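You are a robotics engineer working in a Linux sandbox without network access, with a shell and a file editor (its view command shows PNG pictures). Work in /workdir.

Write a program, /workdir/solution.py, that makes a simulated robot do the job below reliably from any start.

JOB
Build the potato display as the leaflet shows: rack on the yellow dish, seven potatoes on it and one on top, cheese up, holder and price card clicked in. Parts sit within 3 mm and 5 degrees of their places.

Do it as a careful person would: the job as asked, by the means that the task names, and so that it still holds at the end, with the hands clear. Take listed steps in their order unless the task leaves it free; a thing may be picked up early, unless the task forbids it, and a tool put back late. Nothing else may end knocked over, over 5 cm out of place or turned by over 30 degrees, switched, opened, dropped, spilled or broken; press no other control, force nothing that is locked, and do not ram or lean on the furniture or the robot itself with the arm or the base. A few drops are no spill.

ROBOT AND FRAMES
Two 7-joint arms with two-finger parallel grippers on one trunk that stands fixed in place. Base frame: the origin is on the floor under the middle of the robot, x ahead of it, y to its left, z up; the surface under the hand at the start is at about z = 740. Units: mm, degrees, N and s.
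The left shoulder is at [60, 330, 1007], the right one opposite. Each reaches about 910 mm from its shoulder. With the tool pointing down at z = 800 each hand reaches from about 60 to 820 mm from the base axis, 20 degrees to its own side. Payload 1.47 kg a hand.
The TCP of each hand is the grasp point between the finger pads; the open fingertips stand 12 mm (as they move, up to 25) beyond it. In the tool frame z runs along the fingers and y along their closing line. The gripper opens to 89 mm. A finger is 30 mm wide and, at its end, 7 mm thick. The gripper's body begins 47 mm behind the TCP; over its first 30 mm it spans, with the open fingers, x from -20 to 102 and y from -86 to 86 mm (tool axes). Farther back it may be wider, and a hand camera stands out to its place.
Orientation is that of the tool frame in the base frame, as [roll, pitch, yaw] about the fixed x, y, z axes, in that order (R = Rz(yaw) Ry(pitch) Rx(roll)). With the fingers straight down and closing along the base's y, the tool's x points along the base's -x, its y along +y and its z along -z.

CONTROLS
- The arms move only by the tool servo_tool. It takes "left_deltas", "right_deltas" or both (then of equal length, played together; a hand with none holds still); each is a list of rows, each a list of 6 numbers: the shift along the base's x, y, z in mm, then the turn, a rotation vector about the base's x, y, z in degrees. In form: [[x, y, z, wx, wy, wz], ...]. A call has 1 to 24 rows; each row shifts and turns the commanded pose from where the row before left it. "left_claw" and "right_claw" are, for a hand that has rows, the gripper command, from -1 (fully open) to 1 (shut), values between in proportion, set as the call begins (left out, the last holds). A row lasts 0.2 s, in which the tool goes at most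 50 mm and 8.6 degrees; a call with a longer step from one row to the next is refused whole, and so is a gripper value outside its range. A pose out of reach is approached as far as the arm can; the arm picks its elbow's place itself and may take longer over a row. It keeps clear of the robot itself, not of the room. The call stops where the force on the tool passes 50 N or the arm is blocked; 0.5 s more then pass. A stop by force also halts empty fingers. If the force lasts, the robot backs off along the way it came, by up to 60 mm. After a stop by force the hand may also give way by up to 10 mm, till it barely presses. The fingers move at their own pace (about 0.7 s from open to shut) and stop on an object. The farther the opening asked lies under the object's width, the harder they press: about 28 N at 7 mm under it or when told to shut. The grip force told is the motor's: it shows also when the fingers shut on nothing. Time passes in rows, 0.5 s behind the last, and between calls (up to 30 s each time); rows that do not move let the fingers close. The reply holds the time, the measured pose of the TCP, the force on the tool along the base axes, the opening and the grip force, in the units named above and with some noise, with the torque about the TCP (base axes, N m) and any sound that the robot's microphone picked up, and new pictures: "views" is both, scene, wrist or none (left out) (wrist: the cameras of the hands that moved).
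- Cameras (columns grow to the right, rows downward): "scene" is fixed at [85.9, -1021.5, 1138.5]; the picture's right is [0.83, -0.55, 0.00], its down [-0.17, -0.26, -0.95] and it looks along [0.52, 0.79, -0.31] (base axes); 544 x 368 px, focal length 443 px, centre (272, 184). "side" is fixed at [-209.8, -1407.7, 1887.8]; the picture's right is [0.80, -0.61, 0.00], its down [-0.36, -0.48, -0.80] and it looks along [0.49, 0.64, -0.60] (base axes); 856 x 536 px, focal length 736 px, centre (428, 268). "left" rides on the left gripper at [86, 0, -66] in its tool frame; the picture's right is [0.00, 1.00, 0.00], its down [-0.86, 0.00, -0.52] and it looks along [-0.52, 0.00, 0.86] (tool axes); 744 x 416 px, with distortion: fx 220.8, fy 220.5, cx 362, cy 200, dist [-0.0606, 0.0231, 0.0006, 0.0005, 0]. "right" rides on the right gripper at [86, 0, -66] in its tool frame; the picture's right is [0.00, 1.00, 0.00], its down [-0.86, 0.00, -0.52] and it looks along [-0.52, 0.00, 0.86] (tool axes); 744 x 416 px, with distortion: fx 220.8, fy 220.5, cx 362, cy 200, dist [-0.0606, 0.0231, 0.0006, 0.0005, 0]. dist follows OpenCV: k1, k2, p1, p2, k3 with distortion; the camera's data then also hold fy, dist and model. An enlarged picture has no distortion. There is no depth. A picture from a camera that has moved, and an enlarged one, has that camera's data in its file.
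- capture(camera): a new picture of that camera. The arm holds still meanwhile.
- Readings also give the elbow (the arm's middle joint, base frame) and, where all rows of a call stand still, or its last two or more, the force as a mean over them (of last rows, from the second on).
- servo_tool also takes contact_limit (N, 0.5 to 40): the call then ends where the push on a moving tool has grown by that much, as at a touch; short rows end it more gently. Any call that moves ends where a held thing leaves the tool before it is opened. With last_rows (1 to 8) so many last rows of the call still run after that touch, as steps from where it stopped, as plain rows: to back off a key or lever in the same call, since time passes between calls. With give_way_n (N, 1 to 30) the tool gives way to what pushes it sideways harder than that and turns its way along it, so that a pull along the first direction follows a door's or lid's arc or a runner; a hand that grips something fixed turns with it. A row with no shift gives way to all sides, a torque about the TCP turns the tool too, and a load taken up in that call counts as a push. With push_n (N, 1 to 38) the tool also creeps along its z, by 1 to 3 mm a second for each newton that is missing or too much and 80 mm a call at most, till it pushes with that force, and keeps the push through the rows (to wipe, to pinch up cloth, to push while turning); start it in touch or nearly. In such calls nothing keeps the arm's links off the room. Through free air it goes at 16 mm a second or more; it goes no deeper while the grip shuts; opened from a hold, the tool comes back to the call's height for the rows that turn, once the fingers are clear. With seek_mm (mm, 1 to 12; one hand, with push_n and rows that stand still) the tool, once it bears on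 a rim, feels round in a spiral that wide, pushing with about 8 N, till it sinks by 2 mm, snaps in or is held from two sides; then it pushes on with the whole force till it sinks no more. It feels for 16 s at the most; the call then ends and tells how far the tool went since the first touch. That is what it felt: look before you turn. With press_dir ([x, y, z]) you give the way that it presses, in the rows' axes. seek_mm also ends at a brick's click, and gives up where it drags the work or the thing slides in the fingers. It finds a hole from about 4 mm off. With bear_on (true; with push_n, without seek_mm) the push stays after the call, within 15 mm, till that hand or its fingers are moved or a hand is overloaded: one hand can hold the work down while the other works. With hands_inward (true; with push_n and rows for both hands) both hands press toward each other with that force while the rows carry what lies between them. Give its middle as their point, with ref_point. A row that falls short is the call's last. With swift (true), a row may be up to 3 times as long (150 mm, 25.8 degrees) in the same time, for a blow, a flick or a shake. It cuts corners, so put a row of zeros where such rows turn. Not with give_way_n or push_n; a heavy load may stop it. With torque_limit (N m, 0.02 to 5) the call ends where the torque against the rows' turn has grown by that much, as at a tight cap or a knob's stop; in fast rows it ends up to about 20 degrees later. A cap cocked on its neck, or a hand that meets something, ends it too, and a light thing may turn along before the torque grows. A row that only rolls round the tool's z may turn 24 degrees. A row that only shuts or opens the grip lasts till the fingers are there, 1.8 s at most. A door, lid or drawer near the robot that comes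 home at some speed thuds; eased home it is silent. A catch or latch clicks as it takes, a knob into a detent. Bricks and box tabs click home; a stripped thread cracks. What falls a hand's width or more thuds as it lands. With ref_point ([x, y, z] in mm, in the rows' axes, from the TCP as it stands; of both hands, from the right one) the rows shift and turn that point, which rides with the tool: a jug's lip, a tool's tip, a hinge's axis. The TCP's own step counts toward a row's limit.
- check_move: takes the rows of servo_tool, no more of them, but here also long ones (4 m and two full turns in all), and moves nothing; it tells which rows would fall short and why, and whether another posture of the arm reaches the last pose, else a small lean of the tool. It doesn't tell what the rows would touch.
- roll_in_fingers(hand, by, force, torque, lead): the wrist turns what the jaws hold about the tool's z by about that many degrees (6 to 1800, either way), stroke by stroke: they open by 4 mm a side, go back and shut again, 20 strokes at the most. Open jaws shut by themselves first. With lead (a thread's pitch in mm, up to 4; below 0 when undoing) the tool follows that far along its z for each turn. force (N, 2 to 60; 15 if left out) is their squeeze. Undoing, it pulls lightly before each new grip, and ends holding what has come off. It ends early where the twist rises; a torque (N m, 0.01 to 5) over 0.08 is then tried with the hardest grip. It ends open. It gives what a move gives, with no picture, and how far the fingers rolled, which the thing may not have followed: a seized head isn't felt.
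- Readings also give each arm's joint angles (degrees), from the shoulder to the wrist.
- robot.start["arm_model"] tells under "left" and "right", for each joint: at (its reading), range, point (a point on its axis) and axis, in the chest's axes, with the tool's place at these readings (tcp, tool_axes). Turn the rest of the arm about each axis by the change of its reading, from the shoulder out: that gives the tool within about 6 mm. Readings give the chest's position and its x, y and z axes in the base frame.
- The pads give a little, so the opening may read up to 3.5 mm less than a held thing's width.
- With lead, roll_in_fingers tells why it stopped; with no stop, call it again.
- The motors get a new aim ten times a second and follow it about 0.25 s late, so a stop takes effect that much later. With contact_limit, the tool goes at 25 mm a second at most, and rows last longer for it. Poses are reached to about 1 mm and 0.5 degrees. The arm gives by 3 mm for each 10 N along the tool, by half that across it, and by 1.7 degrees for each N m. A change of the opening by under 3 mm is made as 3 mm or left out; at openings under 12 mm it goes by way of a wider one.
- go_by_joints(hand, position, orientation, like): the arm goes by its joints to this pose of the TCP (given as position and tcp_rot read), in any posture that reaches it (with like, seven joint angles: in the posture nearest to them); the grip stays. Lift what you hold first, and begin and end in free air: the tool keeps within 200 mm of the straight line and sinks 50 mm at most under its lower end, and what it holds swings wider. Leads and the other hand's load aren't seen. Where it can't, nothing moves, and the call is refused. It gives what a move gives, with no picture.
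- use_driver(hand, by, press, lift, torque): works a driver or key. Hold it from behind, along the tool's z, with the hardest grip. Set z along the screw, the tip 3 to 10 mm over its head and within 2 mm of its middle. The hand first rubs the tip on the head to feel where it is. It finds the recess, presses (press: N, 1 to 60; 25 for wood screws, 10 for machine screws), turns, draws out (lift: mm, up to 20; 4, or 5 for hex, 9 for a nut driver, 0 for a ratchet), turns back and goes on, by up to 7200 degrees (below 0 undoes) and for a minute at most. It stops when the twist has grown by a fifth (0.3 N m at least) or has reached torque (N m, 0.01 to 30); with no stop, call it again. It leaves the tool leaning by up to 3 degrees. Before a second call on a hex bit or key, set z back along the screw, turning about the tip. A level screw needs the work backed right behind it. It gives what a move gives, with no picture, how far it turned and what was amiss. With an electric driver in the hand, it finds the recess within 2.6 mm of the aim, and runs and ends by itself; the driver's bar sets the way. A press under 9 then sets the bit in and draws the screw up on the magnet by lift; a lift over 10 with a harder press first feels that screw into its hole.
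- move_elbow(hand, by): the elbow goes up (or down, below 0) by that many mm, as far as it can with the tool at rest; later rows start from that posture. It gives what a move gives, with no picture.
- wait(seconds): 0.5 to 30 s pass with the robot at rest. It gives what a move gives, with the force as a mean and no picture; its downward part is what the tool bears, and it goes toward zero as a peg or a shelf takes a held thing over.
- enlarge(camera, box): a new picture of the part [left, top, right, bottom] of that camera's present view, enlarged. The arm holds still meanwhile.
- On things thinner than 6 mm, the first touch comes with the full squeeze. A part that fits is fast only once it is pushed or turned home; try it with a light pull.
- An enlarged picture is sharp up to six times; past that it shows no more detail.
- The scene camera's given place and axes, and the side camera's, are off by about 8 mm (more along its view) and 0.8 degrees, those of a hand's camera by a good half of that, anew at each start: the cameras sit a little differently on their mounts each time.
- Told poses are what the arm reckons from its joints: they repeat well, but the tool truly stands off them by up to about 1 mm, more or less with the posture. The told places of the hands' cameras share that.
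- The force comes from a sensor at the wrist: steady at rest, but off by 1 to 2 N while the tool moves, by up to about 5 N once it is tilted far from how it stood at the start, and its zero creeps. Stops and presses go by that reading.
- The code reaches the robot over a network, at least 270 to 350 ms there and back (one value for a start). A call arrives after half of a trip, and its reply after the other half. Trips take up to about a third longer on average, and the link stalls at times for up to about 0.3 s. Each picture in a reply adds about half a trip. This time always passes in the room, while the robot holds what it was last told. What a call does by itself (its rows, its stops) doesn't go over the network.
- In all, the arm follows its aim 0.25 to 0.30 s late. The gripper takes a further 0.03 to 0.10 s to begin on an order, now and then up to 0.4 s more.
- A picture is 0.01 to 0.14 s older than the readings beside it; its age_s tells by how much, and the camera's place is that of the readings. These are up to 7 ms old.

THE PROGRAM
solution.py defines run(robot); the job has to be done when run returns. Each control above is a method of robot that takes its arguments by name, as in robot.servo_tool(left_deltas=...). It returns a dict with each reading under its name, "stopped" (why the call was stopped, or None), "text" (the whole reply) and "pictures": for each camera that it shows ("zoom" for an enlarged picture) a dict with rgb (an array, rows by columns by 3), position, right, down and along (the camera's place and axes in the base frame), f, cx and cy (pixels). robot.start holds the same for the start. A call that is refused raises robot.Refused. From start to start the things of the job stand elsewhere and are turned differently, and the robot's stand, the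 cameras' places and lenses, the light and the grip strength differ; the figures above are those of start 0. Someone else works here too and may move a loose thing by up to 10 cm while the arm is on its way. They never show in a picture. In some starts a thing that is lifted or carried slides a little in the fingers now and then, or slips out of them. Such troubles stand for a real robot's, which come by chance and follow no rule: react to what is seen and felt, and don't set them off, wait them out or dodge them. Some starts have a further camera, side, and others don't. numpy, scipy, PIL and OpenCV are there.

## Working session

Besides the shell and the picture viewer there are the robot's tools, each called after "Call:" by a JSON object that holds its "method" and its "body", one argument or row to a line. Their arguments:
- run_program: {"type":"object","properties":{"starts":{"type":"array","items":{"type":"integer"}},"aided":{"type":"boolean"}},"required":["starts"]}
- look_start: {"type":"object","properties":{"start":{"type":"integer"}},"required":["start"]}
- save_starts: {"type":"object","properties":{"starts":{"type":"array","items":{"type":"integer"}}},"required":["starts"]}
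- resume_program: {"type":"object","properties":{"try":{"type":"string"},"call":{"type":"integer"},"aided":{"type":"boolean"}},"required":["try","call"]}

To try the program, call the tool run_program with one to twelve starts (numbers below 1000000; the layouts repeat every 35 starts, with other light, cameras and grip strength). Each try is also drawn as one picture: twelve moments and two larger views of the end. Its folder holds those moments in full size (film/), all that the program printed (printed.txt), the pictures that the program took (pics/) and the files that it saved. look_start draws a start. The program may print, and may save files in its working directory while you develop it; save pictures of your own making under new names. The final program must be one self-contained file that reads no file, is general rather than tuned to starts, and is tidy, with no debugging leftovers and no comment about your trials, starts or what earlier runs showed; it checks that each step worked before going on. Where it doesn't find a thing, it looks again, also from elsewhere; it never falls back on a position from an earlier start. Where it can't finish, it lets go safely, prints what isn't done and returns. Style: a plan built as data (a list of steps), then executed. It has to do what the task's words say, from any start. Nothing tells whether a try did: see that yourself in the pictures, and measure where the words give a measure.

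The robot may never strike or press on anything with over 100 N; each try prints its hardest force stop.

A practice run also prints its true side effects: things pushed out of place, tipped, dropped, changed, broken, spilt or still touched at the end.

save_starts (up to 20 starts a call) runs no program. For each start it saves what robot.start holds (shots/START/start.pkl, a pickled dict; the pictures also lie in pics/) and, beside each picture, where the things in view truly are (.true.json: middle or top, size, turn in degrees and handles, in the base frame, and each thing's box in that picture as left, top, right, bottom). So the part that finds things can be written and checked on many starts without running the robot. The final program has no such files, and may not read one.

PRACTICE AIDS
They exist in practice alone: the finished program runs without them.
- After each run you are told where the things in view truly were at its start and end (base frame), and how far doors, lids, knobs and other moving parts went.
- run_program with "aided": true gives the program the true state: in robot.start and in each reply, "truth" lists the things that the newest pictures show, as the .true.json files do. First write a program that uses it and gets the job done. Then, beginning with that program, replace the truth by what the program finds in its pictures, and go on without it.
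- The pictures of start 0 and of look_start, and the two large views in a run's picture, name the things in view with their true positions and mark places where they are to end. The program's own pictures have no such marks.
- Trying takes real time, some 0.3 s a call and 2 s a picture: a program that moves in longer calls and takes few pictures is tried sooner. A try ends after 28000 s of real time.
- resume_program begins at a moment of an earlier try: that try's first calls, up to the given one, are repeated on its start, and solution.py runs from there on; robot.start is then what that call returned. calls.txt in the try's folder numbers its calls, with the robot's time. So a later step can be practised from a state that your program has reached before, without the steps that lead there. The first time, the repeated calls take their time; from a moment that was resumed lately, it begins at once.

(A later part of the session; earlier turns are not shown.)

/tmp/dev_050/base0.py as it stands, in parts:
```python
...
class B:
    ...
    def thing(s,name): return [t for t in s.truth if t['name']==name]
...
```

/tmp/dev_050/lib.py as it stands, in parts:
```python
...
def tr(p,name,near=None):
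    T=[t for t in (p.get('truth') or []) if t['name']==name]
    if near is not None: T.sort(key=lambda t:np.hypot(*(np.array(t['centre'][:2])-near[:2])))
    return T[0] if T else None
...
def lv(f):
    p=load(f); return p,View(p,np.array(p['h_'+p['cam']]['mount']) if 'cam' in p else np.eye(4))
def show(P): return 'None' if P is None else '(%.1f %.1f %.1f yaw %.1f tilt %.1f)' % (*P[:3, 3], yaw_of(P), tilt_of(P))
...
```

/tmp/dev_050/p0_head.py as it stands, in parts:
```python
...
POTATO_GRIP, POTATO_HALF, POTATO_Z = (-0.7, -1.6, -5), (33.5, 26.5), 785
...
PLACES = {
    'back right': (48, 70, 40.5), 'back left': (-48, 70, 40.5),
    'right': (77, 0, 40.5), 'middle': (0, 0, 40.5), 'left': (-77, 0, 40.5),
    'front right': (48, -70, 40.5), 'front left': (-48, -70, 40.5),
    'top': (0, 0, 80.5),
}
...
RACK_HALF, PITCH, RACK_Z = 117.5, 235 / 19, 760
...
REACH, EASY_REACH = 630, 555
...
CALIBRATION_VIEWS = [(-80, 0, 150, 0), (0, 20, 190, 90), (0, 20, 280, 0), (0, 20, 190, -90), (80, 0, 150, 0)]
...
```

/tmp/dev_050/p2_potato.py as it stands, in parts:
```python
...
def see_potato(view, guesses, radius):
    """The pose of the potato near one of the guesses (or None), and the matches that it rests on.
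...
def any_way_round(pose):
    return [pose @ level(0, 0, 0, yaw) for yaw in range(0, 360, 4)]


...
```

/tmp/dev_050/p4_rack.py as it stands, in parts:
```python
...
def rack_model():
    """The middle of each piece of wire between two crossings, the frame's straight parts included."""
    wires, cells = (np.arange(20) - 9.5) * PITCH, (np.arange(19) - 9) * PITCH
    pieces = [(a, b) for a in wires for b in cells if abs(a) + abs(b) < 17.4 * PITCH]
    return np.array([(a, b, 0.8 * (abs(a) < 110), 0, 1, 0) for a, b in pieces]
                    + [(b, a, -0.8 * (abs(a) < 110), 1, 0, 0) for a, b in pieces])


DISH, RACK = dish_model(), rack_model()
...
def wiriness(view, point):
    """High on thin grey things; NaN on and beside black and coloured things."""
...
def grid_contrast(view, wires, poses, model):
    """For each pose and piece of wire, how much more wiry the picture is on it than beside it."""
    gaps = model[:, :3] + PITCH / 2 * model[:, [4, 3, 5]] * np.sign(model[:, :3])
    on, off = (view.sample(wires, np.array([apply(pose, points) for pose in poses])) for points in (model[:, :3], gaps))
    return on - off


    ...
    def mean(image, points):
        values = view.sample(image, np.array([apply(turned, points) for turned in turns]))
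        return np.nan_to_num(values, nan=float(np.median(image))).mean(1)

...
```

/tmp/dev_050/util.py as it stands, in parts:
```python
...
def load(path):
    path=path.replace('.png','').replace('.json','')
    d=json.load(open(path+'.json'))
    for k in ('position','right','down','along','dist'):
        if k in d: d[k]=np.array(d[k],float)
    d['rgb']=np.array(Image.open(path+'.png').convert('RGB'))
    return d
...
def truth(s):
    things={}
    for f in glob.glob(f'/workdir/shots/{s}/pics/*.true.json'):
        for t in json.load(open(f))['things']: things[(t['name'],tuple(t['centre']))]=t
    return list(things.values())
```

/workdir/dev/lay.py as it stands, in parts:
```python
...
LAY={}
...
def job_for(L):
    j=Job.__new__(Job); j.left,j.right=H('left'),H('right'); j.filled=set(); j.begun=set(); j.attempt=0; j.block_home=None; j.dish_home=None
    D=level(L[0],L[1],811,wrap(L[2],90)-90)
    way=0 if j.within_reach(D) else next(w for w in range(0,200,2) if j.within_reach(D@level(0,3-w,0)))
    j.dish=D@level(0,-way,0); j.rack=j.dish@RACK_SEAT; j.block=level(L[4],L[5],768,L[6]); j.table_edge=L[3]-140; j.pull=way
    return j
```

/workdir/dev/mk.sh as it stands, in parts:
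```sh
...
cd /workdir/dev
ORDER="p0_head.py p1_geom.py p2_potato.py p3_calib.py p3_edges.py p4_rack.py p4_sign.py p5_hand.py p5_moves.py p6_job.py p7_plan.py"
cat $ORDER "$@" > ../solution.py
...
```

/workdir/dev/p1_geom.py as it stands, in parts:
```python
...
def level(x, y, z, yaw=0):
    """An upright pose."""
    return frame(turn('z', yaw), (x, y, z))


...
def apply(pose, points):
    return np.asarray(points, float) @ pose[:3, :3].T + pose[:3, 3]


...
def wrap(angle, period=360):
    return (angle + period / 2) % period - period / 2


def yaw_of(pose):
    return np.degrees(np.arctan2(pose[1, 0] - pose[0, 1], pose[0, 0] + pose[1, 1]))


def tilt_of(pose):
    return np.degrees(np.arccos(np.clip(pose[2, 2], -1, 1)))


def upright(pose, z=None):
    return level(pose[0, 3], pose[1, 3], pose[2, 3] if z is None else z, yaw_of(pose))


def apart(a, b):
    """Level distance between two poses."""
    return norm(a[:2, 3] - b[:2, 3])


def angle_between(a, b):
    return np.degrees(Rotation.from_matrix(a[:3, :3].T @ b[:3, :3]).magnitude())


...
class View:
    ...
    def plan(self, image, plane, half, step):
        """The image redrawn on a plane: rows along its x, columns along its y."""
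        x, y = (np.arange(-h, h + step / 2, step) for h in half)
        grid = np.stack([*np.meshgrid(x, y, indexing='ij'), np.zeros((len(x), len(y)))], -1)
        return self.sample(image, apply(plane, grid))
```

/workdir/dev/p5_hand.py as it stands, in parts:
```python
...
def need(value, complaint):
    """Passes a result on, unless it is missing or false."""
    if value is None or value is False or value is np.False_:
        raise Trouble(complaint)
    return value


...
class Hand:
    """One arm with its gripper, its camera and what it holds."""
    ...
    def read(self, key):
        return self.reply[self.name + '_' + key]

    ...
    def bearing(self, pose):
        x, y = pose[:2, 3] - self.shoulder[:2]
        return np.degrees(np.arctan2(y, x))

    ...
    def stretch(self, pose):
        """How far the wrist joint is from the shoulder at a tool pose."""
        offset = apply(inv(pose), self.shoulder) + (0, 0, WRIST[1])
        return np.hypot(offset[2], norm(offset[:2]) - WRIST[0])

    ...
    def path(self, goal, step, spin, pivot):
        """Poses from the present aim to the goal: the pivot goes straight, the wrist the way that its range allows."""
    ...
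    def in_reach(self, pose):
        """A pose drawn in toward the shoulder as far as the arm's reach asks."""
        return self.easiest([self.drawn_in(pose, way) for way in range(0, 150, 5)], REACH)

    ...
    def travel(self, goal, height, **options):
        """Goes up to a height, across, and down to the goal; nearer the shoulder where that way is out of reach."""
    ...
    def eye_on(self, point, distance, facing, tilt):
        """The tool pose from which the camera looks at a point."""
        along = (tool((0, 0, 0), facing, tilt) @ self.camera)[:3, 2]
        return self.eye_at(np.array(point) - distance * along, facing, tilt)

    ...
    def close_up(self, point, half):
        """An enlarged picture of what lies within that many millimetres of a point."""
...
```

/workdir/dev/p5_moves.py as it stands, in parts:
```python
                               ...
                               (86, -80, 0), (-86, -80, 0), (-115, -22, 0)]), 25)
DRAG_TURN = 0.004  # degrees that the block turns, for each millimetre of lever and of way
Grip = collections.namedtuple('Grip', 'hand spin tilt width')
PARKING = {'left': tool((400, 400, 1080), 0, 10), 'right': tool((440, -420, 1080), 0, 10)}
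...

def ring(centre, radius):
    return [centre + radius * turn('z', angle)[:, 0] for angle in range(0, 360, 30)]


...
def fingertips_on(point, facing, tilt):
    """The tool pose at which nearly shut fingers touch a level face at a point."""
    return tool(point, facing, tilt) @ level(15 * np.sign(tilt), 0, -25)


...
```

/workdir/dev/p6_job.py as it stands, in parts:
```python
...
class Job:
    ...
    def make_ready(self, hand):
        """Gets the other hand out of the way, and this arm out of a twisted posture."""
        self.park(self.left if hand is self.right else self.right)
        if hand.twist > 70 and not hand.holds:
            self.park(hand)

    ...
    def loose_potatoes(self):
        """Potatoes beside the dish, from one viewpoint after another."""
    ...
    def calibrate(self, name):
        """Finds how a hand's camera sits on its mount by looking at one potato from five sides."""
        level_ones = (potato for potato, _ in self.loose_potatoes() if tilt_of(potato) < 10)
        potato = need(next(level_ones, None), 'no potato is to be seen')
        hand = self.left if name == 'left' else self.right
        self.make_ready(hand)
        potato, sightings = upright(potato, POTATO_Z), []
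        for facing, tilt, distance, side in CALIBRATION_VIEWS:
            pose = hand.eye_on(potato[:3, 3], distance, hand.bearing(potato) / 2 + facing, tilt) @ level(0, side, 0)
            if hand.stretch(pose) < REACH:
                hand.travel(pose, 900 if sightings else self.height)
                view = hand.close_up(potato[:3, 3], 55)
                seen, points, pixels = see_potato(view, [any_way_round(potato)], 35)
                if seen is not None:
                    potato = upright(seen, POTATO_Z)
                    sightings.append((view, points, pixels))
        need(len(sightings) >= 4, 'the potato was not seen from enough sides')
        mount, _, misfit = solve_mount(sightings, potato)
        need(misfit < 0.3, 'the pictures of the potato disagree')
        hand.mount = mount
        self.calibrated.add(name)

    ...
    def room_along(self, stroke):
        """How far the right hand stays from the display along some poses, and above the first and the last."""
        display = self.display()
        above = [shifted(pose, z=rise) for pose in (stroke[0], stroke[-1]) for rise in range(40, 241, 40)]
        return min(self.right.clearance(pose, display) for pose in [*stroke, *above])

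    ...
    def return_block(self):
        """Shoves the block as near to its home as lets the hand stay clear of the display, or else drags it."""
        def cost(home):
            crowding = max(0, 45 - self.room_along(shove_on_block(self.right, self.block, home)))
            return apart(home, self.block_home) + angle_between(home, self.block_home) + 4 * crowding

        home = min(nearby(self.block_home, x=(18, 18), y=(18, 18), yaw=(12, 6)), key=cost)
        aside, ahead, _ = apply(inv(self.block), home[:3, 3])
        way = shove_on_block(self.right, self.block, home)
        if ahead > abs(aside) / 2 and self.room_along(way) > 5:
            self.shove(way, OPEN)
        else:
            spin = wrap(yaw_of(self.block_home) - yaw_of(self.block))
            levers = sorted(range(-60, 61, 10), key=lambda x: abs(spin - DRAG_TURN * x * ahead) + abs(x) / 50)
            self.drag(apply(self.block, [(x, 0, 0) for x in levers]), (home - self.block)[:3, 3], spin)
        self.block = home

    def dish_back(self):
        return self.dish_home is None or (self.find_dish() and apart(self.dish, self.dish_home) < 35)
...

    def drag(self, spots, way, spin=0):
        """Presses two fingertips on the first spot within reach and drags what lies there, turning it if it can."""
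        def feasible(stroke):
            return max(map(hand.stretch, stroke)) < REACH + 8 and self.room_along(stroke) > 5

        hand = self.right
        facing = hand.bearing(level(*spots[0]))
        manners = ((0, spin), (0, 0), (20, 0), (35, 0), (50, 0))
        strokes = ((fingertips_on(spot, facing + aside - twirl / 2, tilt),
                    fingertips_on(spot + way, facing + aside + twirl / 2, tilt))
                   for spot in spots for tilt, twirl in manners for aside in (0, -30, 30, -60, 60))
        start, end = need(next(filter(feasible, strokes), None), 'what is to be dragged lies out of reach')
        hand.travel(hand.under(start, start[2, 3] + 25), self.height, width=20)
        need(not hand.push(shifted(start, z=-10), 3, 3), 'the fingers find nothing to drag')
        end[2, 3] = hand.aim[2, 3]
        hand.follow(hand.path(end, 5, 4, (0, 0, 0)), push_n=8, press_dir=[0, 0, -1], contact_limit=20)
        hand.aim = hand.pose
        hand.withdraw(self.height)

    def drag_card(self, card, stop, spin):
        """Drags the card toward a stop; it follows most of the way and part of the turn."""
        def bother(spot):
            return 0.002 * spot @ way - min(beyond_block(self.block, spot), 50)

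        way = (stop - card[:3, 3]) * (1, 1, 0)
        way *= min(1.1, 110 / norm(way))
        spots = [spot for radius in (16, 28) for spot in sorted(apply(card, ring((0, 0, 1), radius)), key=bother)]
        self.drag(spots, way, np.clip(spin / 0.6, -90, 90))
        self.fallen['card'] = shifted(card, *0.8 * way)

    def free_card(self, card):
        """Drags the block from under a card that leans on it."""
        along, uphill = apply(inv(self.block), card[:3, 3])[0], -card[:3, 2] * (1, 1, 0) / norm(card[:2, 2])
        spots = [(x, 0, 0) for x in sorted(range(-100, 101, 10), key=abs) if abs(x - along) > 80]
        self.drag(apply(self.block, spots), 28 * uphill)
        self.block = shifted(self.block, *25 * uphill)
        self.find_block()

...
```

```bash
cat > /tmp/cells2.py <<'E'
from lib import *
import re,pickle
rows=pickle.load(open('/tmp/cells.pkl','rb'))
if not os.path.exists('/tmp/cells_l.pkl'):
    R=[]
    for log in sorted(glob.glob('../runs/0[2-5]*/log.txt')):
        for l in open(log):
            if 'findlooserack' in l and 'see_rack (' in l:
                f=os.path.dirname(log)+'/'+l.split()[0]+'.json'
                if not os.path.exists(f) or not os.path.exists(f[:-5]+'.png'): continue
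                m=re.search(r'\(([-\d.]+) ([-\d.]+) ([-\d.]+) yaw ([-\d.]+) tilt ([-\d.]+)\) ([\d.]+)',l); x,y,z,yaw,ti,sh=map(float,m.groups())
                p,v=lv(f); t=tr(p,'potato rack')
                if t is not None and np.hypot(t['centre'][0]-x,t['centre'][1]-y)>4: print('skip',l); continue
                if z==760: R.append((f,level(x,y,z,yaw)))
    pickle.dump(R,open('/tmp/cells_l.pkl','wb'))
lying=pickle.load(open('/tmp/cells_l.pkl','rb'))
for name,R in (('dish',rows),('table',lying)):
    old,new=[],[]
    for f,P in R:
        p,v=lv(f); w=wiriness(v,P[:3,3])
        poses=[P@level(x*PITCH,y*PITCH,0) for x in (0,-1,1) for y in (0,-1,1)]
        c=grid_contrast(v,w,poses,RACK); u=np.nansum(c[0])/max(1,np.isfinite(c[0]).sum())
        s=np.nansum(c-0.5*u,1); old.append((s[0]-s[1:].max())/u)
        m=[]
        for axis in (0,1):
            pieces=RACK[RACK[:,3+axis]==1]
            poses=[P@level(*k*PITCH*np.eye(3)[axis]) for k in (0,-1,1,-2,2)]
            c=grid_contrast(v,w,poses,pieces); u=np.nansum(c[0])/max(1,np.isfinite(c[0]).sum())
            s=np.nansum(c-0.5*u,1); m+=list((s[0]-s[1:])/u)
        new.append((min(m),int(np.argmin(m)),f[8:-5]))
    print(name,len(R)); print(' old',np.round(sorted(old),1)[:25]); print(' new',np.round(sorted(n[0] for n in new),1)[:25], np.median([n[0] for n in new])); print(sorted(new)[:6])
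E
cd /workdir/dev; ./py /tmp/cells2.py
```

```text
dish 103
 old [-1.3 -0.8 -0.8 -0.7 -0.5  2.4  3.2  4.   4.   4.1  4.4  4.7  4.8  4.8  5.   5.3  5.4  5.6  5.7  6.2  6.3  6.4  6.4  6.4  6.5]
 new [-4.1 -3.8 -3.1 -3.  -2.6 -2.4 -0.9 -0.8 -0.7  0.1  0.2  0.4  1.   1.2  1.4  1.4  1.4  1.4  1.4  1.5  1.5  1.6  1.6  1.7  2.3] 4.41443950433874
[(np.float64(-4.13975868438166), 5, '053_start58/036_finddish_rz'), (np.float64(-3.800809185591168), 5, '049_start228/027_finddish_rz'), (np.float64(-3.1374138588343925), 5, '053_start58/024_finddish_rz'), (np.float64(-2.982895689760316), 5, '044_start188/023_finddish_rz'), (np.float64(-2.5988220825811212), 5, '043_start182/024_finddish_rz'), (np.float64(-2.4174668393850705), 5, '053_start58/028_finddish_rz')]
table 64
 old [14.1 16.3 16.5 16.5 16.5 16.9 18.  19.8 19.9 20.4 20.4 20.4 21.2 21.8 22.  22.1 22.4 23.2 23.4 23.5 24.  24.1 24.2 24.2 24.3]
 new [3.2 4.  5.3 5.4 6.  6.  6.3 6.3 6.7 6.8 6.9 7.3 7.4 7.4 7.4 7.5 7.5 7.6 8.  8.1 8.4 8.4 8.5 8.7 8.9] 9.680713008442638
[(np.float64(3.2130922626471), 4, '046_start210/019_findlooserack_rz'), (np.float64(3.9761327435718914), 5, '023_start73/018_findlooserack_rz'), (np.float64(5.341852064460012), 5, '053_start57/019_findlooserack_rz'), (np.float64(5.439907682639253), 5, '043_start178/019_findlooserack_rz'), (np.float64(5.986559618323322), 5, '046_start192/020_findlooserack_rz'), (np.float64(6.009537496936961), 1, '023_start86/019_findlooserack_rz')]
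```

```bash
cat > /tmp/cells3.py <<'E'
from lib import *
import pickle
rows=dict(pickle.load(open('/tmp/cells.pkl','rb')))
ims=[]
for n in ('053_start58/028_finddish_rz','049_start228/027_finddish_rz'):
    f='../runs/'+n+'.json'; P=rows[f]
    p,v=lv(f); w=wiriness(v,P[:3,3])
    a=v.plan(v.rgb,P,(150,150),0.6); b=v.plan(w,P,(150,150),0.6)
    a=np.nan_to_num(a).astype('u1'); b=np.dstack([np.nan_to_num(b,nan=0.2)*255]*3).astype('u1')
    ims.append(np.hstack([a,b]))
    c=grid_contrast(v,w,[P,P@level(0,PITCH,0)],RACK)
    for al in (0,1):
        ys=sorted(set(np.round(RACK[RACK[:,3+al]==1][:,1],1)))
        print(al,[ (float(y),round(float(np.nanmean(c[0][(RACK[:,3+al]==1)&(np.abs(RACK[:,1]-y)<1)])),2)) for y in ys[:3]+ys[-3:]], 'beyond', np.nanmean(c[1][(RACK[:,3+al]==1)&(np.abs(RACK[:,1]-ys[-1])<1)]))
Image.fromarray(np.vstack(ims)).save('/tmp/w.png')
E
cd /workdir/dev; ./py /tmp/cells3.py
```

```text
0 [(-117.5, 0.55), (-105.1, 0.02), (-92.8, 0.41), (92.8, 0.69), (105.1, 0.67), (117.5, 0.63)] beyond 0.10821708
1 [(-111.3, -0.04), (-98.9, 0.45), (-86.6, 0.51), (86.6, 0.65), (98.9, 0.57), (111.3, 0.57)] beyond 0.0010003634
0 [(-117.5, 0.61), (-105.1, 0.2), (-92.8, 0.48), (92.8, 0.67), (105.1, 0.58), (117.5, 0.73)] beyond -0.014370813
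1 [(-111.3, 0.03), (-98.9, 0.27), (-86.6, 0.48), (86.6, 0.78), (98.9, 0.64), (111.3, 0.66)] beyond 0.07216889
```

View /tmp/w.png

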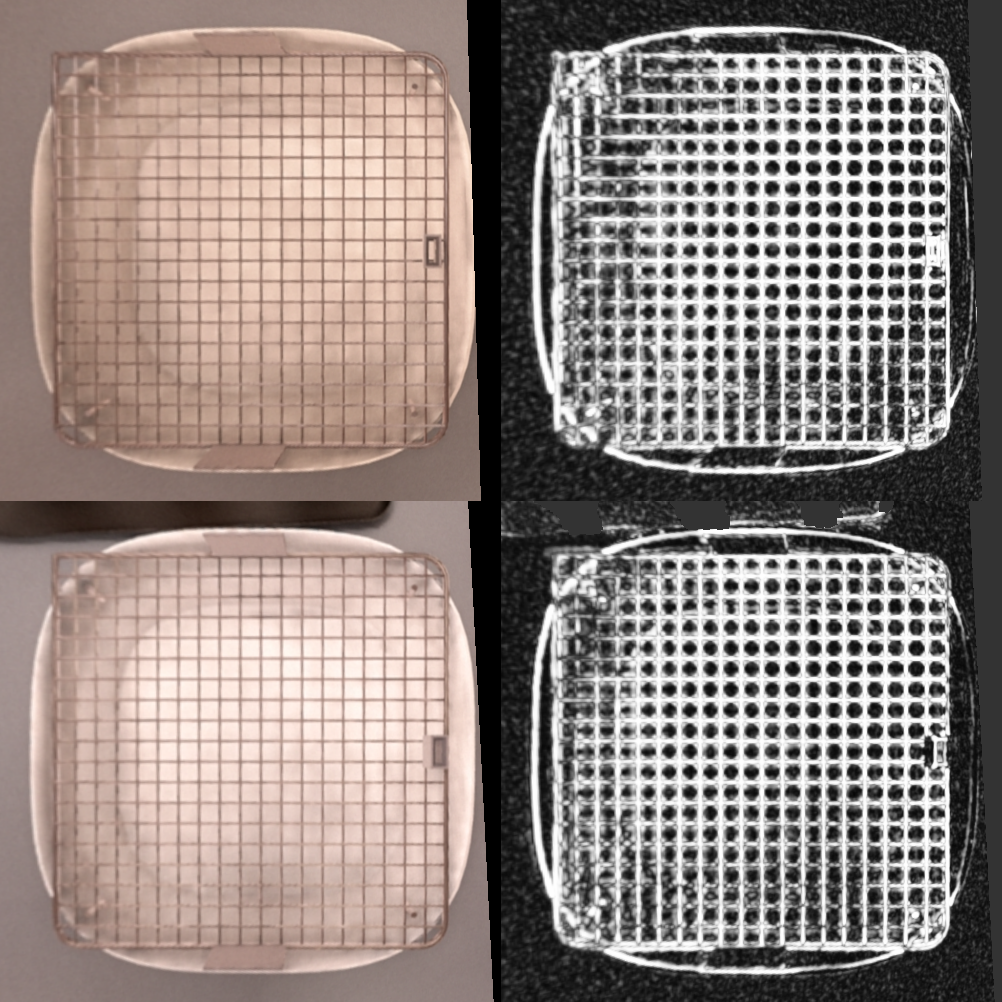

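```bash
cat > /tmp/cells4.py <<'E'
from lib import *
import re,pickle
rows=pickle.load(open('/tmp/cells.pkl','rb'))
lying=pickle.load(open('/tmp/cells_l.pkl','rb'))
if not os.path.exists('/tmp/cells_p.pkl'):
    R=[]
    for log in sorted(glob.glob('../runs/05[03]*/log.txt')+glob.glob('../runs/049*/log.txt')):
        c=[l for l in open(log) if 'finddish' in l and 'see_rack (' in l]
        for l in c[3::5]:
            f=os.path.dirname(log)+'/'+l.split()[0]+'.json'
            if not os.path.exists(f) or not os.path.exists(f[:-5]+'.png'): continue
            m=re.search(r'\(([-\d.]+) ([-\d.]+) ([-\d.]+) yaw ([-\d.]+) tilt ([-\d.]+)\) ([\d.]+)',l); x,y,z,yaw,ti,sh=map(float,m.groups())
            R.append((f,level(x,y,z,yaw)))
    pickle.dump(R,open('/tmp/cells_p.pkl','wb'))
loaded=pickle.load(open('/tmp/cells_p.pkl','rb'))
FRAME=RACK[np.abs(RACK[:,:2]).max(1)>RACK_HALF-1]
OUT=FRAME+np.c_[PITCH*FRAME[:,[4,3,5]]*np.sign(FRAME[:,:3]),np.zeros((len(FRAME),3))]
for name,R in (('dish',rows),('table',lying),('loaded',loaded)):
    res={k:[] for k in ('old','frame','frame-out','all-out')}
    for f,P in R:
        p,v=lv(f); w=wiriness(v,P[:3,3])
        poses=[P@level(x*PITCH,y*PITCH,0) for x in (0,-1,1,-2,2) for y in (0,-1,1,-2,2)]
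        c=grid_contrast(v,w,poses,RACK); u=np.nansum(c[0])/max(1,np.isfinite(c[0]).sum())
        a=np.nansum(c-0.5*u,1); fr=grid_contrast(v,w,poses,FRAME); o=np.nansum(grid_contrast(v,w,poses,OUT),1)
        for k,s in (('old',a),('frame',np.nansum(fr,1)),('frame-out',np.nansum(fr,1)-o),('all-out',a+np.nansum(fr,1)-o)):
            res[k].append((s[0]-s[1:].max())/u)
    print(name,len(R))
    for k,m in res.items(): print('  ',k,np.round(sorted(m),1)[:14],'median %.1f'%np.median(m))
E
cd /workdir/dev; ./py /tmp/cells4.py
```

```text
dish 103
   old [-7.3 -6.7 -4.5 -4.1 -1.8  2.4  2.8  3.2  4.   4.1  4.4  4.7  4.8  4.8] median 9.5
   frame [-4.9 -4.7 -4.4 -4.1 -2.9 -2.9 -2.7 -2.4 -2.2 -1.4 -1.4 -1.3 -1.2 -1.1] median 0.9
   frame-out [-8.2 -7.7 -4.3 -4.1 -3.7 -3.5 -3.4 -3.1 -2.9 -2.8 -2.8 -2.5 -2.5 -2.2] median 2.3
   all-out [-9.5 -7.1 -5.8 -5.   0.1  1.7  2.7  8.7  9.7 10.  10.9 11.  11.1 11.2] median 17.5
table 64
   old [14.1 16.3 16.5 16.5 16.5 16.9 18.  19.8 19.9 20.4 20.4 20.4 21.2 21.8] median 26.2
   frame [-5.6  3.   4.7  4.8  5.1  5.7  6.7  7.1  7.2  7.5  8.   8.7  9.3  9.5] median 13.6
   frame-out [ 3.4 14.1 16.1 16.2 17.6 18.  19.1 19.9 20.8 21.1 21.5 21.9 22.7 22.7] median 26.5
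   all-out [17.5 30.5 32.4 38.4 39.7 39.8 41.5 42.3 42.4 43.6 44.2 48.6 50.1 50.2] median 57.2
loaded 65
   old [-11.6  -8.9  -6.6  -3.4  -2.6  -1.    0.4   1.1   1.3   1.3   3.3   3.6   4.3   4.4] median 7.7
   frame [-26.2 -13.4 -12.8 -12.5 -11.9 -11.  -10.8 -10.7 -10.2  -8.4  -6.5  -6.5  -6.   -5.9] median -0.8
   frame-out [-40.7 -32.7 -15.1 -13.2 -13.1 -12.9 -12.9 -10.8  -9.7  -9.7  -9.5  -8.9  -8.6  -8.5] median -5.5
   all-out [-41.7 -39.6 -10.8  -7.6  -5.   -4.7  -4.5  -3.9  -3.7  -2.8  -2.4  -2.1  -2.   -2. ] median 2.5
```

```bash
cat > /tmp/cells5.py <<'E'
from lib import *
import re,pickle
rows=pickle.load(open('/tmp/cells.pkl','rb'))
lying=pickle.load(open('/tmp/cells_l.pkl','rb'))
loaded=pickle.load(open('/tmp/cells_p.pkl','rb'))
def model(lim):
    wires, cells = (np.arange(20) - 9.5) * PITCH, (np.arange(19) - 9) * PITCH
    pieces = [(a, b) for a in wires for b in cells if abs(a) + abs(b) < lim * PITCH]
    return np.array([(a, b, 0.8 * (abs(a) < 110), 0, 1, 0) for a, b in pieces]+ [(b, a, -0.8 * (abs(a) < 110), 1, 0, 0) for a, b in pieces])
M={'17.4':model(17.4),'18.4':model(18.4),'full':model(30)}
for name,R in (('dish',rows),('table',lying),('loaded',loaded)):
    res={}
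    for f,P in R:
        p,v=lv(f); w=wiriness(v,P[:3,3])
        poses=[P@level(x*PITCH,y*PITCH,0) for x in (0,-1,1) for y in (0,-1,1)]
        for k,m in M.items():
            c=grid_contrast(v,w,poses,m); u=np.nansum(c[0])/max(1,np.isfinite(c[0]).sum())
            for kk,cc in (('',c-0.5*u),('clip',np.clip(c,0,0.6*u)-0.3*u)):
                s=np.nansum(cc,1); res.setdefault(k+kk,[]).append((s[0]-s[1:].max())/u)
    print(name,len(R))
    for k,m in res.items(): print('  ',k,np.round(sorted(m),1)[:14],'median %.1f'%np.median(m))
E
cd /workdir/dev; ./py /tmp/cells5.py; cat p1_geom.py | sed -n 1,60p
```

```text
dish 103
   17.4 [-1.3 -0.8 -0.8 -0.7 -0.5  2.4  3.2  4.   4.   4.1  4.4  4.7  4.8  4.8] median 9.6
   17.4clip [1.1 1.4 1.9 1.9 2.7 2.8 3.1 3.3 3.8 3.8 3.8 3.9 4.2 4.3] median 6.6
   18.4 [ 8.   8.4  9.1  9.6 10.  10.5 11.7 12.1 12.1 12.2 12.7 13.1 13.2 13.8] median 18.1
   18.4clip [6.1 6.5 6.6 6.6 6.8 7.4 7.5 7.7 7.9 8.1 8.1 8.2 8.3 8.3] median 10.3
   full [ 6.8  7.4  8.3  8.8  8.9  9.6 11.  11.  11.7 11.8 12.2 12.4 12.6 12.7] median 17.6
   fullclip [5.6 5.6 5.9 6.  6.5 6.6 6.8 7.2 7.3 7.5 7.5 7.6 7.7 7.8] median 10.4
table 64
   17.4 [14.1 16.3 16.5 16.5 16.5 16.9 18.  19.8 19.9 20.4 20.4 20.4 21.2 21.8] median 26.2
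   17.4clip [10.4 10.6 10.8 11.2 11.2 11.5 11.6 11.7 11.8 11.9 12.  12.3 12.3 12.3] median 14.1
   18.4 [16.5 16.5 18.5 18.5 19.3 19.4 19.6 19.6 19.7 19.9 20.  21.  21.3 21.5] median 26.8
   18.4clip [10.7 11.3 11.4 11.4 11.6 11.8 11.8 11.8 12.1 12.2 12.2 12.3 12.3 12.4] median 13.9
   full [17.7 18.9 19.4 20.5 21.  21.4 22.4 22.4 22.7 22.8 22.9 23.  23.8 24.3] median 27.9
   fullclip [11.6 12.  12.2 12.2 12.3 12.8 12.9 13.  13.2 13.3 13.3 13.4 13.5 13.6] median 14.9
loaded 65
   17.4 [-11.6  -3.3  -2.6  -1.   -0.8  -0.5   0.4   1.1   1.3   1.3   3.3   3.6   4.3   4.4] median 7.7
   17.4clip [-4.3 -0.   1.   1.1  1.3  1.3  1.8  1.9  2.   2.   2.3  2.3  2.6  2.7] median 3.6
   18.4 [-5.6  4.5  4.9  9.6 10.4 11.6 12.  12.1 13.  13.2 14.  14.4 14.7 14.8] median 17.4
   18.4clip [-0.9  3.3  4.7  5.7  6.2  6.7  6.7  6.8  6.9  7.1  7.1  7.1  7.2  7.3] median 7.8
   full [-4.9  2.7  6.6  8.3  9.4 10.6 10.9 11.4 11.8 12.4 12.4 13.  13.9 14.3] median 17.3
   fullclip [0.2 3.6 4.6 5.1 5.9 6.1 6.1 6.6 6.7 6.8 6.9 7.  7.  7.1] median 8.0


# ---------------------------------------------------------------- geometry

def turn(axis, degrees):
    return cv2.Rodrigues(np.radians(degrees) * np.eye(3)['xyz'.index(axis)])[0]


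def frame(axes=np.eye(3), origin=(0, 0, 0)):
    pose = np.eye(4)
    pose[:3, :3], pose[:3, 3] = axes, origin
    return pose


def level(x, y, z, yaw=0):
    """An upright pose."""
    return frame(turn('z', yaw), (x, y, z))


def twist(values):
    """The pose given by three shifts and a rotation vector."""
    return frame(Rotation.from_rotvec(values[3:], degrees=True).as_matrix(), values[:3])


def shifted(pose, x=0, y=0, z=0):
    """The pose moved along the base's axes."""
    return level(x, y, z) @ pose


def apply(pose, points):
    return np.asarray(points, float) @ pose[:3, :3].T + pose[:3, 3]


def placed(pose, balls):
    """Balls (rows of x, y, z and radius) that are given in a pose's axes, in the base frame."""
    balls = np.array(balls, float)
    return np.c_[apply(pose, balls[:, :3]), balls[:, 3]]


def wrap(angle, period=360):
    return (angle + period / 2) % period - period / 2


def yaw_of(pose):
    return np.degrees(np.arctan2(pose[1, 0] - pose[0, 1], pose[0, 0] + pose[1, 1]))


def tilt_of(pose):
    return np.degrees(np.arccos(np.clip(pose[2, 2], -1, 1)))


def upright(pose, z=None):
    return level(pose[0, 3], pose[1, 3], pose[2, 3] if z is None else z, yaw_of(pose))


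def apart(a, b):
    """Level distance between two poses."""
    return norm(a[:2, 3] - b[:2, 3])
```

```bash
cd /workdir/dev; sed -i 's/if abs(a) + abs(b) < 17.4 \* PITCH\]/if abs(a) + abs(b) < 18 * PITCH]/' p4_rack.py; grep -n "18 \* PITCH" p4_rack.py
cat > /tmp/cal.py <<'E'
from lib import *
import pickle,re
st=pickle.load(open('../shots/0/start.pkl','rb'))
class R: start=st
hands={n:Hand(R,n) for n in ('left','right')}
def count(hand,x,y,draw):
    P=level(x,y,785); n=0; m=0
    for facing, tilt, distance, side in CALIBRATION_VIEWS:
        pose = hand.eye_on(P[:3, 3], distance, hand.bearing(P) / 2 + facing, tilt) @ level(0, side, 0)
        q=hand.in_reach(pose)
        n+= hand.stretch(pose)<REACH; m=max(m,apart(q,pose))
    return n,m
for name in hands:
    print(name)
    for y in range(360,-1,-40):
        print(y,' '.join('%d/%3d'%count(hands[name],x,y,0) for x in range(400,800,50)))
for s in range(20):
    T=[t['centre'][:2] for t in truth(s) if t['name']=='cheese potato']
    print(s,sorted((count(hands['right'],*c,0)[0] for c in T),reverse=True),np.round(np.mean(T,0)),np.min(T,0),np.max(T,0))
E
./py /tmp/cal.py; grep -h "mount" ../runs/05[03]*/log.txt | cut -c1-120 | head -50
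```

```text
14:    pieces = [(a, b) for a in wires for b in cells if abs(a) + abs(b) < 18 * PITCH]
left
360 5/  0 5/  0 5/  0 5/  0 5/  0 5/  0 5/  0 5/  0
320 5/  0 5/  0 5/  0 5/  0 5/  0 5/  0 5/  0 5/  0
280 5/  0 5/  0 5/  0 5/  0 5/  0 5/  0 5/  0 5/  0
240 5/  0 5/  0 5/  0 5/  0 5/  0 5/  0 5/  0 5/  0
200 5/  0 5/  0 5/  0 5/  0 5/  0 5/  0 5/  0 4/  4
160 5/  0 5/  0 5/  0 5/  0 5/  0 5/  0 5/  0 3/ 15
120 5/  0 5/  0 5/  0 5/  0 5/  0 5/  0 5/  0 3/ 24
80 5/  0 5/  0 5/  0 5/  0 5/  0 5/  0 5/  0 3/ 35
40 5/  0 5/  0 5/  0 5/  0 5/  0 5/  0 4/  4 3/ 50
0 5/  0 5/  0 5/  0 5/  0 5/  0 5/  0 3/ 24 3/ 70
right
360 1/ 74 1/100 1/124 0/145 0/145 0/145 0/145 0/145
320 2/ 40 1/ 65 1/ 90 1/120 0/145 0/145 0/145 0/145
280 4/  5 3/ 30 2/ 55 1/ 90 1/119 0/145 0/145 0/145
240 5/  0 5/  0 3/ 25 2/ 54 1/ 90 1/124 0/145 0/144
200 5/  0 5/  0 5/  0 3/ 24 2/ 59 1/100 0/134 0/145
160 5/  0 5/  0 5/  0 5/  0 3/ 34 1/ 69 1/109 0/145
120 5/  0 5/  0 5/  0 5/  0 4/  5 3/ 45 1/ 85 0/130
80 5/  0 5/  0 5/  0 5/  0 5/  0 3/ 19 3/ 64 1/104
40 5/  0 5/  0 5/  0 5/  0 5/  0 5/  0 3/ 45 1/ 85
0 5/  0 5/  0 5/  0 5/  0 5/  0 5/  0 3/ 24 3/ 70
0 [np.int64(5), np.int64(5), np.int64(5), np.int64(5), np.int64(4), np.int64(3), np.int64(1), np.int64(1)] [564. 131.] [476.  50.] [675. 229.]
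1 [np.int64(5), np.int64(5), np.int64(5), np.int64(3), np.int64(3), np.int64(1), np.int64(1), np.int64(1)] [613. 141.] [525.  65.] [724. 239.]
2 [np.int64(5), np.int64(5), np.int64(5), np.int64(5), np.int64(5), np.int64(3), np.int64(3), np.int64(1)] [608.  63.] [521. -16.] [719. 161.]
3 [np.int64(5), np.int64(5), np.int64(5), np.int64(5), np.int64(4), np.int64(3), np.int64(1), np.int64(1)] [568. 131.] [481.  54.] [679. 229.]
4 [np.int64(5), np.int64(5), np.int64(5), np.int64(4), np.int64(3), np.int64(3), np.int64(1), np.int64(1)] [585. 136.] [488.  53.] [702. 235.]
5 [np.int64(5), np.int64(5), np.int64(5), np.int64(5), np.int64(4), np.int64(3), np.int64(1), np.int64(1)] [540. 152.] [449.  65.] [652. 255.]
6 [np.int64(5), np.int64(5), np.int64(4), np.int64(3), np.int64(3), np.int64(1), np.int64(1), np.int64(0)] [608. 157.] [517.  79.] [720. 255.]
7 [np.int64(5), np.int64(5), np.int64(4), np.int64(3), np.int64(2), np.int64(1), np.int64(1), np.int64(0)] [602. 170.] [513.  94.] [712. 269.]
8 [np.int64(5), np.int64(5), np.int64(5), np.int64(5), np.int64(5), np.int64(5), np.int64(5), np.int64(3)] [519.  92.] [422.   9.] [636. 191.]
9 [np.int64(5), np.int64(4), np.int64(3), np.int64(1), np.int64(1), np.int64(1), np.int64(1), np.int64(0)] [602. 192.] [508. 113.] [716. 291.]
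10 [np.int64(5), np.int64(5), np.int64(5), np.int64(4), np.int64(3), np.int64(3), np.int64(1), np.int64(1)] [561. 146.] [468.  57.] [672. 250.]
11 [np.int64(5), np.int64(5), np.int64(3), np.int64(1), np.int64(1), np.int64(1), np.int64(1), np.int64(0)] [591. 195.] [503. 118.] [702. 293.]
12 [np.int64(5), np.int64(5), np.int64(5), np.int64(3), np.int64(3), np.int64(3), np.int64(1), np.int64(1)] [603. 134.] [514.  58.] [714. 232.]
13 [np.int64(5), np.int64(5), np.int64(5), np.int64(3), np.int64(3), np.int64(1), np.int64(1), np.int64(1)] [598. 151.] [506.  73.] [710. 250.]
14 [np.int64(5), np.int64(5), np.int64(5), np.int64(3), np.int64(3), np.int64(3), np.int64(1), np.int64(1)] [570. 139.] [484.  61.] [681. 237.]
15 [np.int64(5), np.int64(5), np.int64(5), np.int64(3), np.int64(3), np.int64(3), np.int64(1), np.int64(1)] [601. 123.] [511.  46.] [713. 221.]
16 [np.int64(5), np.int64(5), np.int64(5), np.int64(5), np.int64(5), np.int64(5), np.int64(3), np.int64(3)] [528. 130.] [434.  39.] [640. 236.]
17 [np.int64(5), np.int64(5), np.int64(5), np.int64(3), np.int64(3), np.int64(2), np.int64(1), np.int64(1)] [600. 153.] [509.  67.] [712. 256.]
18 [np.int64(5), np.int64(5), np.int64(5), np.int64(5), np.int64(5), np.int64(5), np.int64(5), np.int64(5)] [538.  -0.] [452. -79.] [649.  98.]
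19 [np.int64(5), np.int64(5), np.int64(5), np.int64(5), np.int64(4), np.int64(3), np.int64(1), np.int64(1)] [534. 160.] [444.  84.] [645. 259.]
    mount [-0.6, 4.0, -3.8, -0.5, -0.3, 0.1] (530.8 117.5 784.1 yaw -173.7 tilt 0.1) 0.10
    mount [6.2, 3.3, -6.3, 0.2, 0.3, -0.1] (467.6 -61.9 783.7 yaw -171.8 tilt 0.1) 0.05
    mount [3.0, 1.6, -10.0, -0.1, -0.1, 0.3] (467.5 -60.5 785.1 yaw -171.8 tilt 0.0) 0.07
    mount [-5.1, 1.1, 3.8, 0.2, 0.3, -0.2] (522.8 62.8 783.0 yaw -173.0 tilt 0.2) 0.04
    mount [-0.6, -3.2, -0.3, -0.6, 0.1, 0.0] (523.9 63.3 784.5 yaw -173.0 tilt 0.2) 0.05
    mount [-0.4, -4.4, -2.2, 0.2, -0.0, -0.5] (487.1 115.8 783.9 yaw 177.4 tilt 0.0) 0.06
    mount [-2.2, 3.1, -2.1, 0.7, -0.5, -0.5] (486.2 116.4 785.1 yaw 177.5 tilt 0.1) 0.05
    mount [-7.7, 0.7, -2.3, -0.5, -0.0, 0.3] (531.3 111.1 784.1 yaw 176.9 tilt 0.1) 0.07
    mount [2.5, 2.3, 5.7, 0.3, -0.0, 0.1] (532.9 112.4 785.3 yaw 176.9 tilt 0.1) 0.06
    mount [-1.7, -2.8, -1.8, -0.2, -0.3, 0.3] (486.9 174.6 784.3 yaw -179.2 tilt 0.0) 0.05
    mount [-0.4, -0.6, 5.9, 0.2, -0.4, 0.3] (486.8 175.9 783.9 yaw -179.3 tilt 0.1) 0.07
    mount [-5.1, -1.3, 1.9, -0.1, -0.2, 0.0] (496.6 90.7 784.4 yaw -176.1 tilt 0.2) 0.07
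    mount [2.6, 5.0, 0.4, 0.1, 0.0, 0.1] (496.2 92.5 784.8 yaw -176.1 tilt 0.1) 0.05
    mount [0.1, -2.6, 2.3, -0.0, -0.1, -0.0] (509.5 62.0 783.4 yaw -179.5 tilt 0.2) 0.05
    mount [-3.4, 0.8, -4.0, 0.1, 0.0, -0.2] (510.1 63.0 785.1 yaw -179.6 tilt 0.1) 0.06
    mount [1.1, 0.9, 3.6, 0.4, -0.1, 0.7] (510.8 102.2 783.4 yaw -172.5 tilt 0.2) 0.16
    mount [1.1, 1.3, -0.4, 0.2, -0.0, -0.1] (509.9 100.5 785.0 yaw -172.8 tilt 0.2) 0.08
    mount [-1.6, -3.1, -5.4, -0.3, 0.3, -0.0] (533.4 112.7 784.2 yaw 177.0 tilt 0.1) 0.07
    mount [1.4, 4.6, -5.1, 0.1, 0.7, 0.1] (532.5 110.7 783.3 yaw 176.9 tilt 0.2) 0.06
```

```bash
cd /workdir/dev; cat ed.py; cp -r /workdir/dev /tmp/dev_053; python3 - <<'E'
import re
def sub(f,a,b):
    s=open(f).read(); assert s.count(a)==1,(f,a,s.count(a)); open(f,'w').write(s.replace(a,b))
f='p6_job.py'
sub(f,'''        """Finds how a hand's camera sits on its mount by looking at one potato from five sides."""
        level_ones = (potato for potato, _ in self.loose_potatoes() if tilt_of(potato) < 10)
        potato = need(next(level_ones, None), 'no potato is to be seen')
        hand = self.left if name == 'left' else self.right
        self.make_ready(hand)
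        potato, sightings = upright(potato, POTATO_Z), []
        for facing, tilt, distance, side in CALIBRATION_VIEWS:
            pose = hand.eye_on(potato[:3, 3], distance, hand.bearing(potato) / 2 + facing, tilt) @ level(0, side, 0)
            if hand.stretch(pose) < REACH:
                hand.travel(pose, 900 if sightings else self.height)
                view = hand.close_up(potato[:3, 3], 55)
                seen, points, pixels = see_potato(view, [any_way_round(potato)], 35)
                if seen is not None:
                    potato = upright(seen, POTATO_Z)
                    sightings.append((view, points, pixels))
''','''        """Finds how a hand's camera sits on its mount by looking at one potato from five sides."""
        def viewpoints(potato):
            return [hand.eye_on(potato[:3, 3], distance, hand.bearing(potato) / 2 + facing, tilt) @ level(0, side, 0)
                    for facing, tilt, distance, side in CALIBRATION_VIEWS]

        hand, bound = self.left if name == 'left' else self.right, REACH + 40 + 15 * self.attempt
        suitable = (upright(potato, POTATO_Z) for potato, _ in self.loose_potatoes()
                    if tilt_of(potato) < 10 and max(map(hand.stretch, viewpoints(potato))) < bound)
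        potato = need(next(itertools.islice(suitable, self.attempt // 2, None), None), 'no potato is within reach')
        self.make_ready(hand)
        sightings = []
        for pose in viewpoints(potato):
            hand.travel(hand.in_reach(pose), 900 if sightings else self.height)
            view = hand.close_up(potato[:3, 3], 55)
            seen, points, pixels = see_potato(view, [any_way_round(potato)], 35)
            if seen is not None:
                potato = upright(seen, POTATO_Z)
                sightings.append((view, points, pixels))
''')
sub(f,'''        else:
            spin = wrap(yaw_of(self.block_home) - yaw_of(self.block))
            levers = sorted(range(-60, 61, 10), key=lambda x: abs(spin - DRAG_TURN * x * ahead) + abs(x) / 50)
            self.drag(apply(self.block, [(x, 0, 0) for x in levers]), (home - self.block)[:3, 3], spin)
        self.block = home
''','''        else:
            home = self.block_home @ level(0, -15, 0)
            spots = drag_spots(self.block, home)
            self.drag(apply(self.block, spots), apply(home, spots))
        self.block = home
''')
sub(f,'''    def drag(self, spots, way, spin=0):
        """Presses two fingertips on the first spot within reach and drags what lies there, turning it if it can."""''',
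'''    def drag(self, spots, goals, spin=0):
        """Presses the fingertips on the first spot that it can drag to its goal; parted ones also turn the thing."""''')
sub(f,'''                    fingertips_on(spot + way, facing + aside + twirl / 2, tilt))
                   for spot in spots for tilt, twirl in manners for aside in (0, -30, 30, -60, 60))''',
'''                    fingertips_on(goal, facing + aside + twirl / 2, tilt))
                   for spot, goal in zip(spots, goals) for tilt, twirl in manners for aside in (0, -30, 30, -60, 60))''')
sub(f,"start[2, 3] + 25), self.height, width=20)","start[2, 3] + 25), self.height, width=20 if spin else 0)")
sub(f,"        self.drag(spots, way, np.clip(spin / 0.6, -90, 90))","        self.drag(spots, spots + way, np.clip(spin / 0.6, -90, 90))")
sub(f,'''        spots = [(x, 0, 0) for x in sorted(range(-100, 101, 10), key=abs) if abs(x - along) > 80]
        self.drag(apply(self.block, spots), 28 * uphill)
''','''        spots = apply(self.block, [(x, 0, 0) for x in sorted(range(-100, 101, 10), key=abs) if abs(x - along) > 80])
        self.drag(spots, spots + 28 * uphill)
''')
f='p5_moves.py'
sub(f,"DRAG_TURN = 0.004  # degrees that the block turns, for each millimetre of lever and of way\n","BLOCK_GYRATION = 68\n")
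sub(f,'''def ring(centre, radius):''','''def drag_spots(block, home):
    """Spots along the block's top; first those that, dragged to their homes, leave the block turned most nearly right."""
    def turn_left(spot):
        way = apply(inv(block) @ home, spot)[1]
        return abs(yaw_of(inv(block) @ home) - np.degrees(spot[0] * way / (spot[0] ** 2 + BLOCK_GYRATION ** 2)))

    return sorted([(x, 0, 0) for x in range(-100, 101, 5)], key=turn_left)


def ring(centre, radius):''')
E
cat > /tmp/dr.py <<'E'
from lay import *
L=LAY[24]; j=job_for(L); j.filled=set(PLACES); j.begun={'holder'}; j.block_home=level(904.3,-284.5,768,-120.8); j.height=1045
hand=j.right
for b in (level(807.9,-237.4,768,-107),level(805.3,-243.6,768,-105.1),level(894.4,-284.2,768,-92.3),level(904,-311,768,-92.5)):
  j.block=b
  for it in range(3):
    home=j.block_home@level(0,-15,0); spots=drag_spots(j.block,home)
    def feasible(stroke): return max(map(hand.stretch, stroke)) < REACH + 8 and j.room_along(stroke) > 5
    facing=hand.bearing(j.block)
    t=time.time()
    r=next(((s,tilt,aside) for s in spots for tilt in (0,0,20,35,50) for aside in (0,-30,30,-60,60) if feasible((fingertips_on(apply(j.block,s),facing+aside,tilt),fingertips_on(apply(home,s),facing+aside,tilt)))),None)
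    if r is None: print('none'); break
    x=r[0][0]; way=apply(inv(j.block)@home,r[0])[1]; sp=np.degrees(x*way/(x*x+68**2))
    nb=level(*apply(home,r[0]),yaw_of(j.block)+sp)@level(-x,0,0)
    print(show(j.block),spots[0],r,'->',show(nb),'off %.0f %.0f'%(apart(nb,j.block_home),angle_between(nb,j.block_home)),'%.1fs'%(time.time()-t)); j.block=nb
    if angle_between(nb,j.block_home)<20 and apart(nb,j.block_home)<35: break
  print()
E
./py /tmp/dr.py
```

```text
def sub(f,a,b,n=1):
    s=open(f).read(); assert s.count(a)>=1,(f,a); 
    if n==1: assert s.count(a)==1,(f,a,s.count(a))
    open(f,'w').write(s.replace(a,b))
def between(f,a,b,new):
    s=open(f).read(); i=s.index(a); j=s.index(b,i+1) if b else len(s); open(f,'w').write(s[:i]+new+s[j:])
(807.9 -237.4 768.0 yaw -107.0 tilt 0.0) (-10, 0, 0) ((-10, 0, 0), 50, 30) -> (891.8 -277.0 768.0 yaw -118.4 tilt 0.0) off 15 2 0.0s

(805.3 -243.6 768.0 yaw -105.1 tilt 0.0) (-15, 0, 0) ((-15, 0, 0), 50, 30) -> (891.1 -276.6 768.0 yaw -122.1 tilt 0.0) off 15 1 0.0s

(894.4 -284.2 768.0 yaw -92.3 tilt 0.0) (100, 0, 0) ((100, 0, 0), 35, 0) -> (878.1 -270.2 768.0 yaw -112.3 tilt 0.0) off 30 9 0.0s

(904.0 -311.0 768.0 yaw -92.5 tilt 0.0) (100, 0, 0) ((100, 0, 0), 50, 0) -> (885.0 -273.3 768.0 yaw -116.6 tilt 0.0) off 22 4 0.0s
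```

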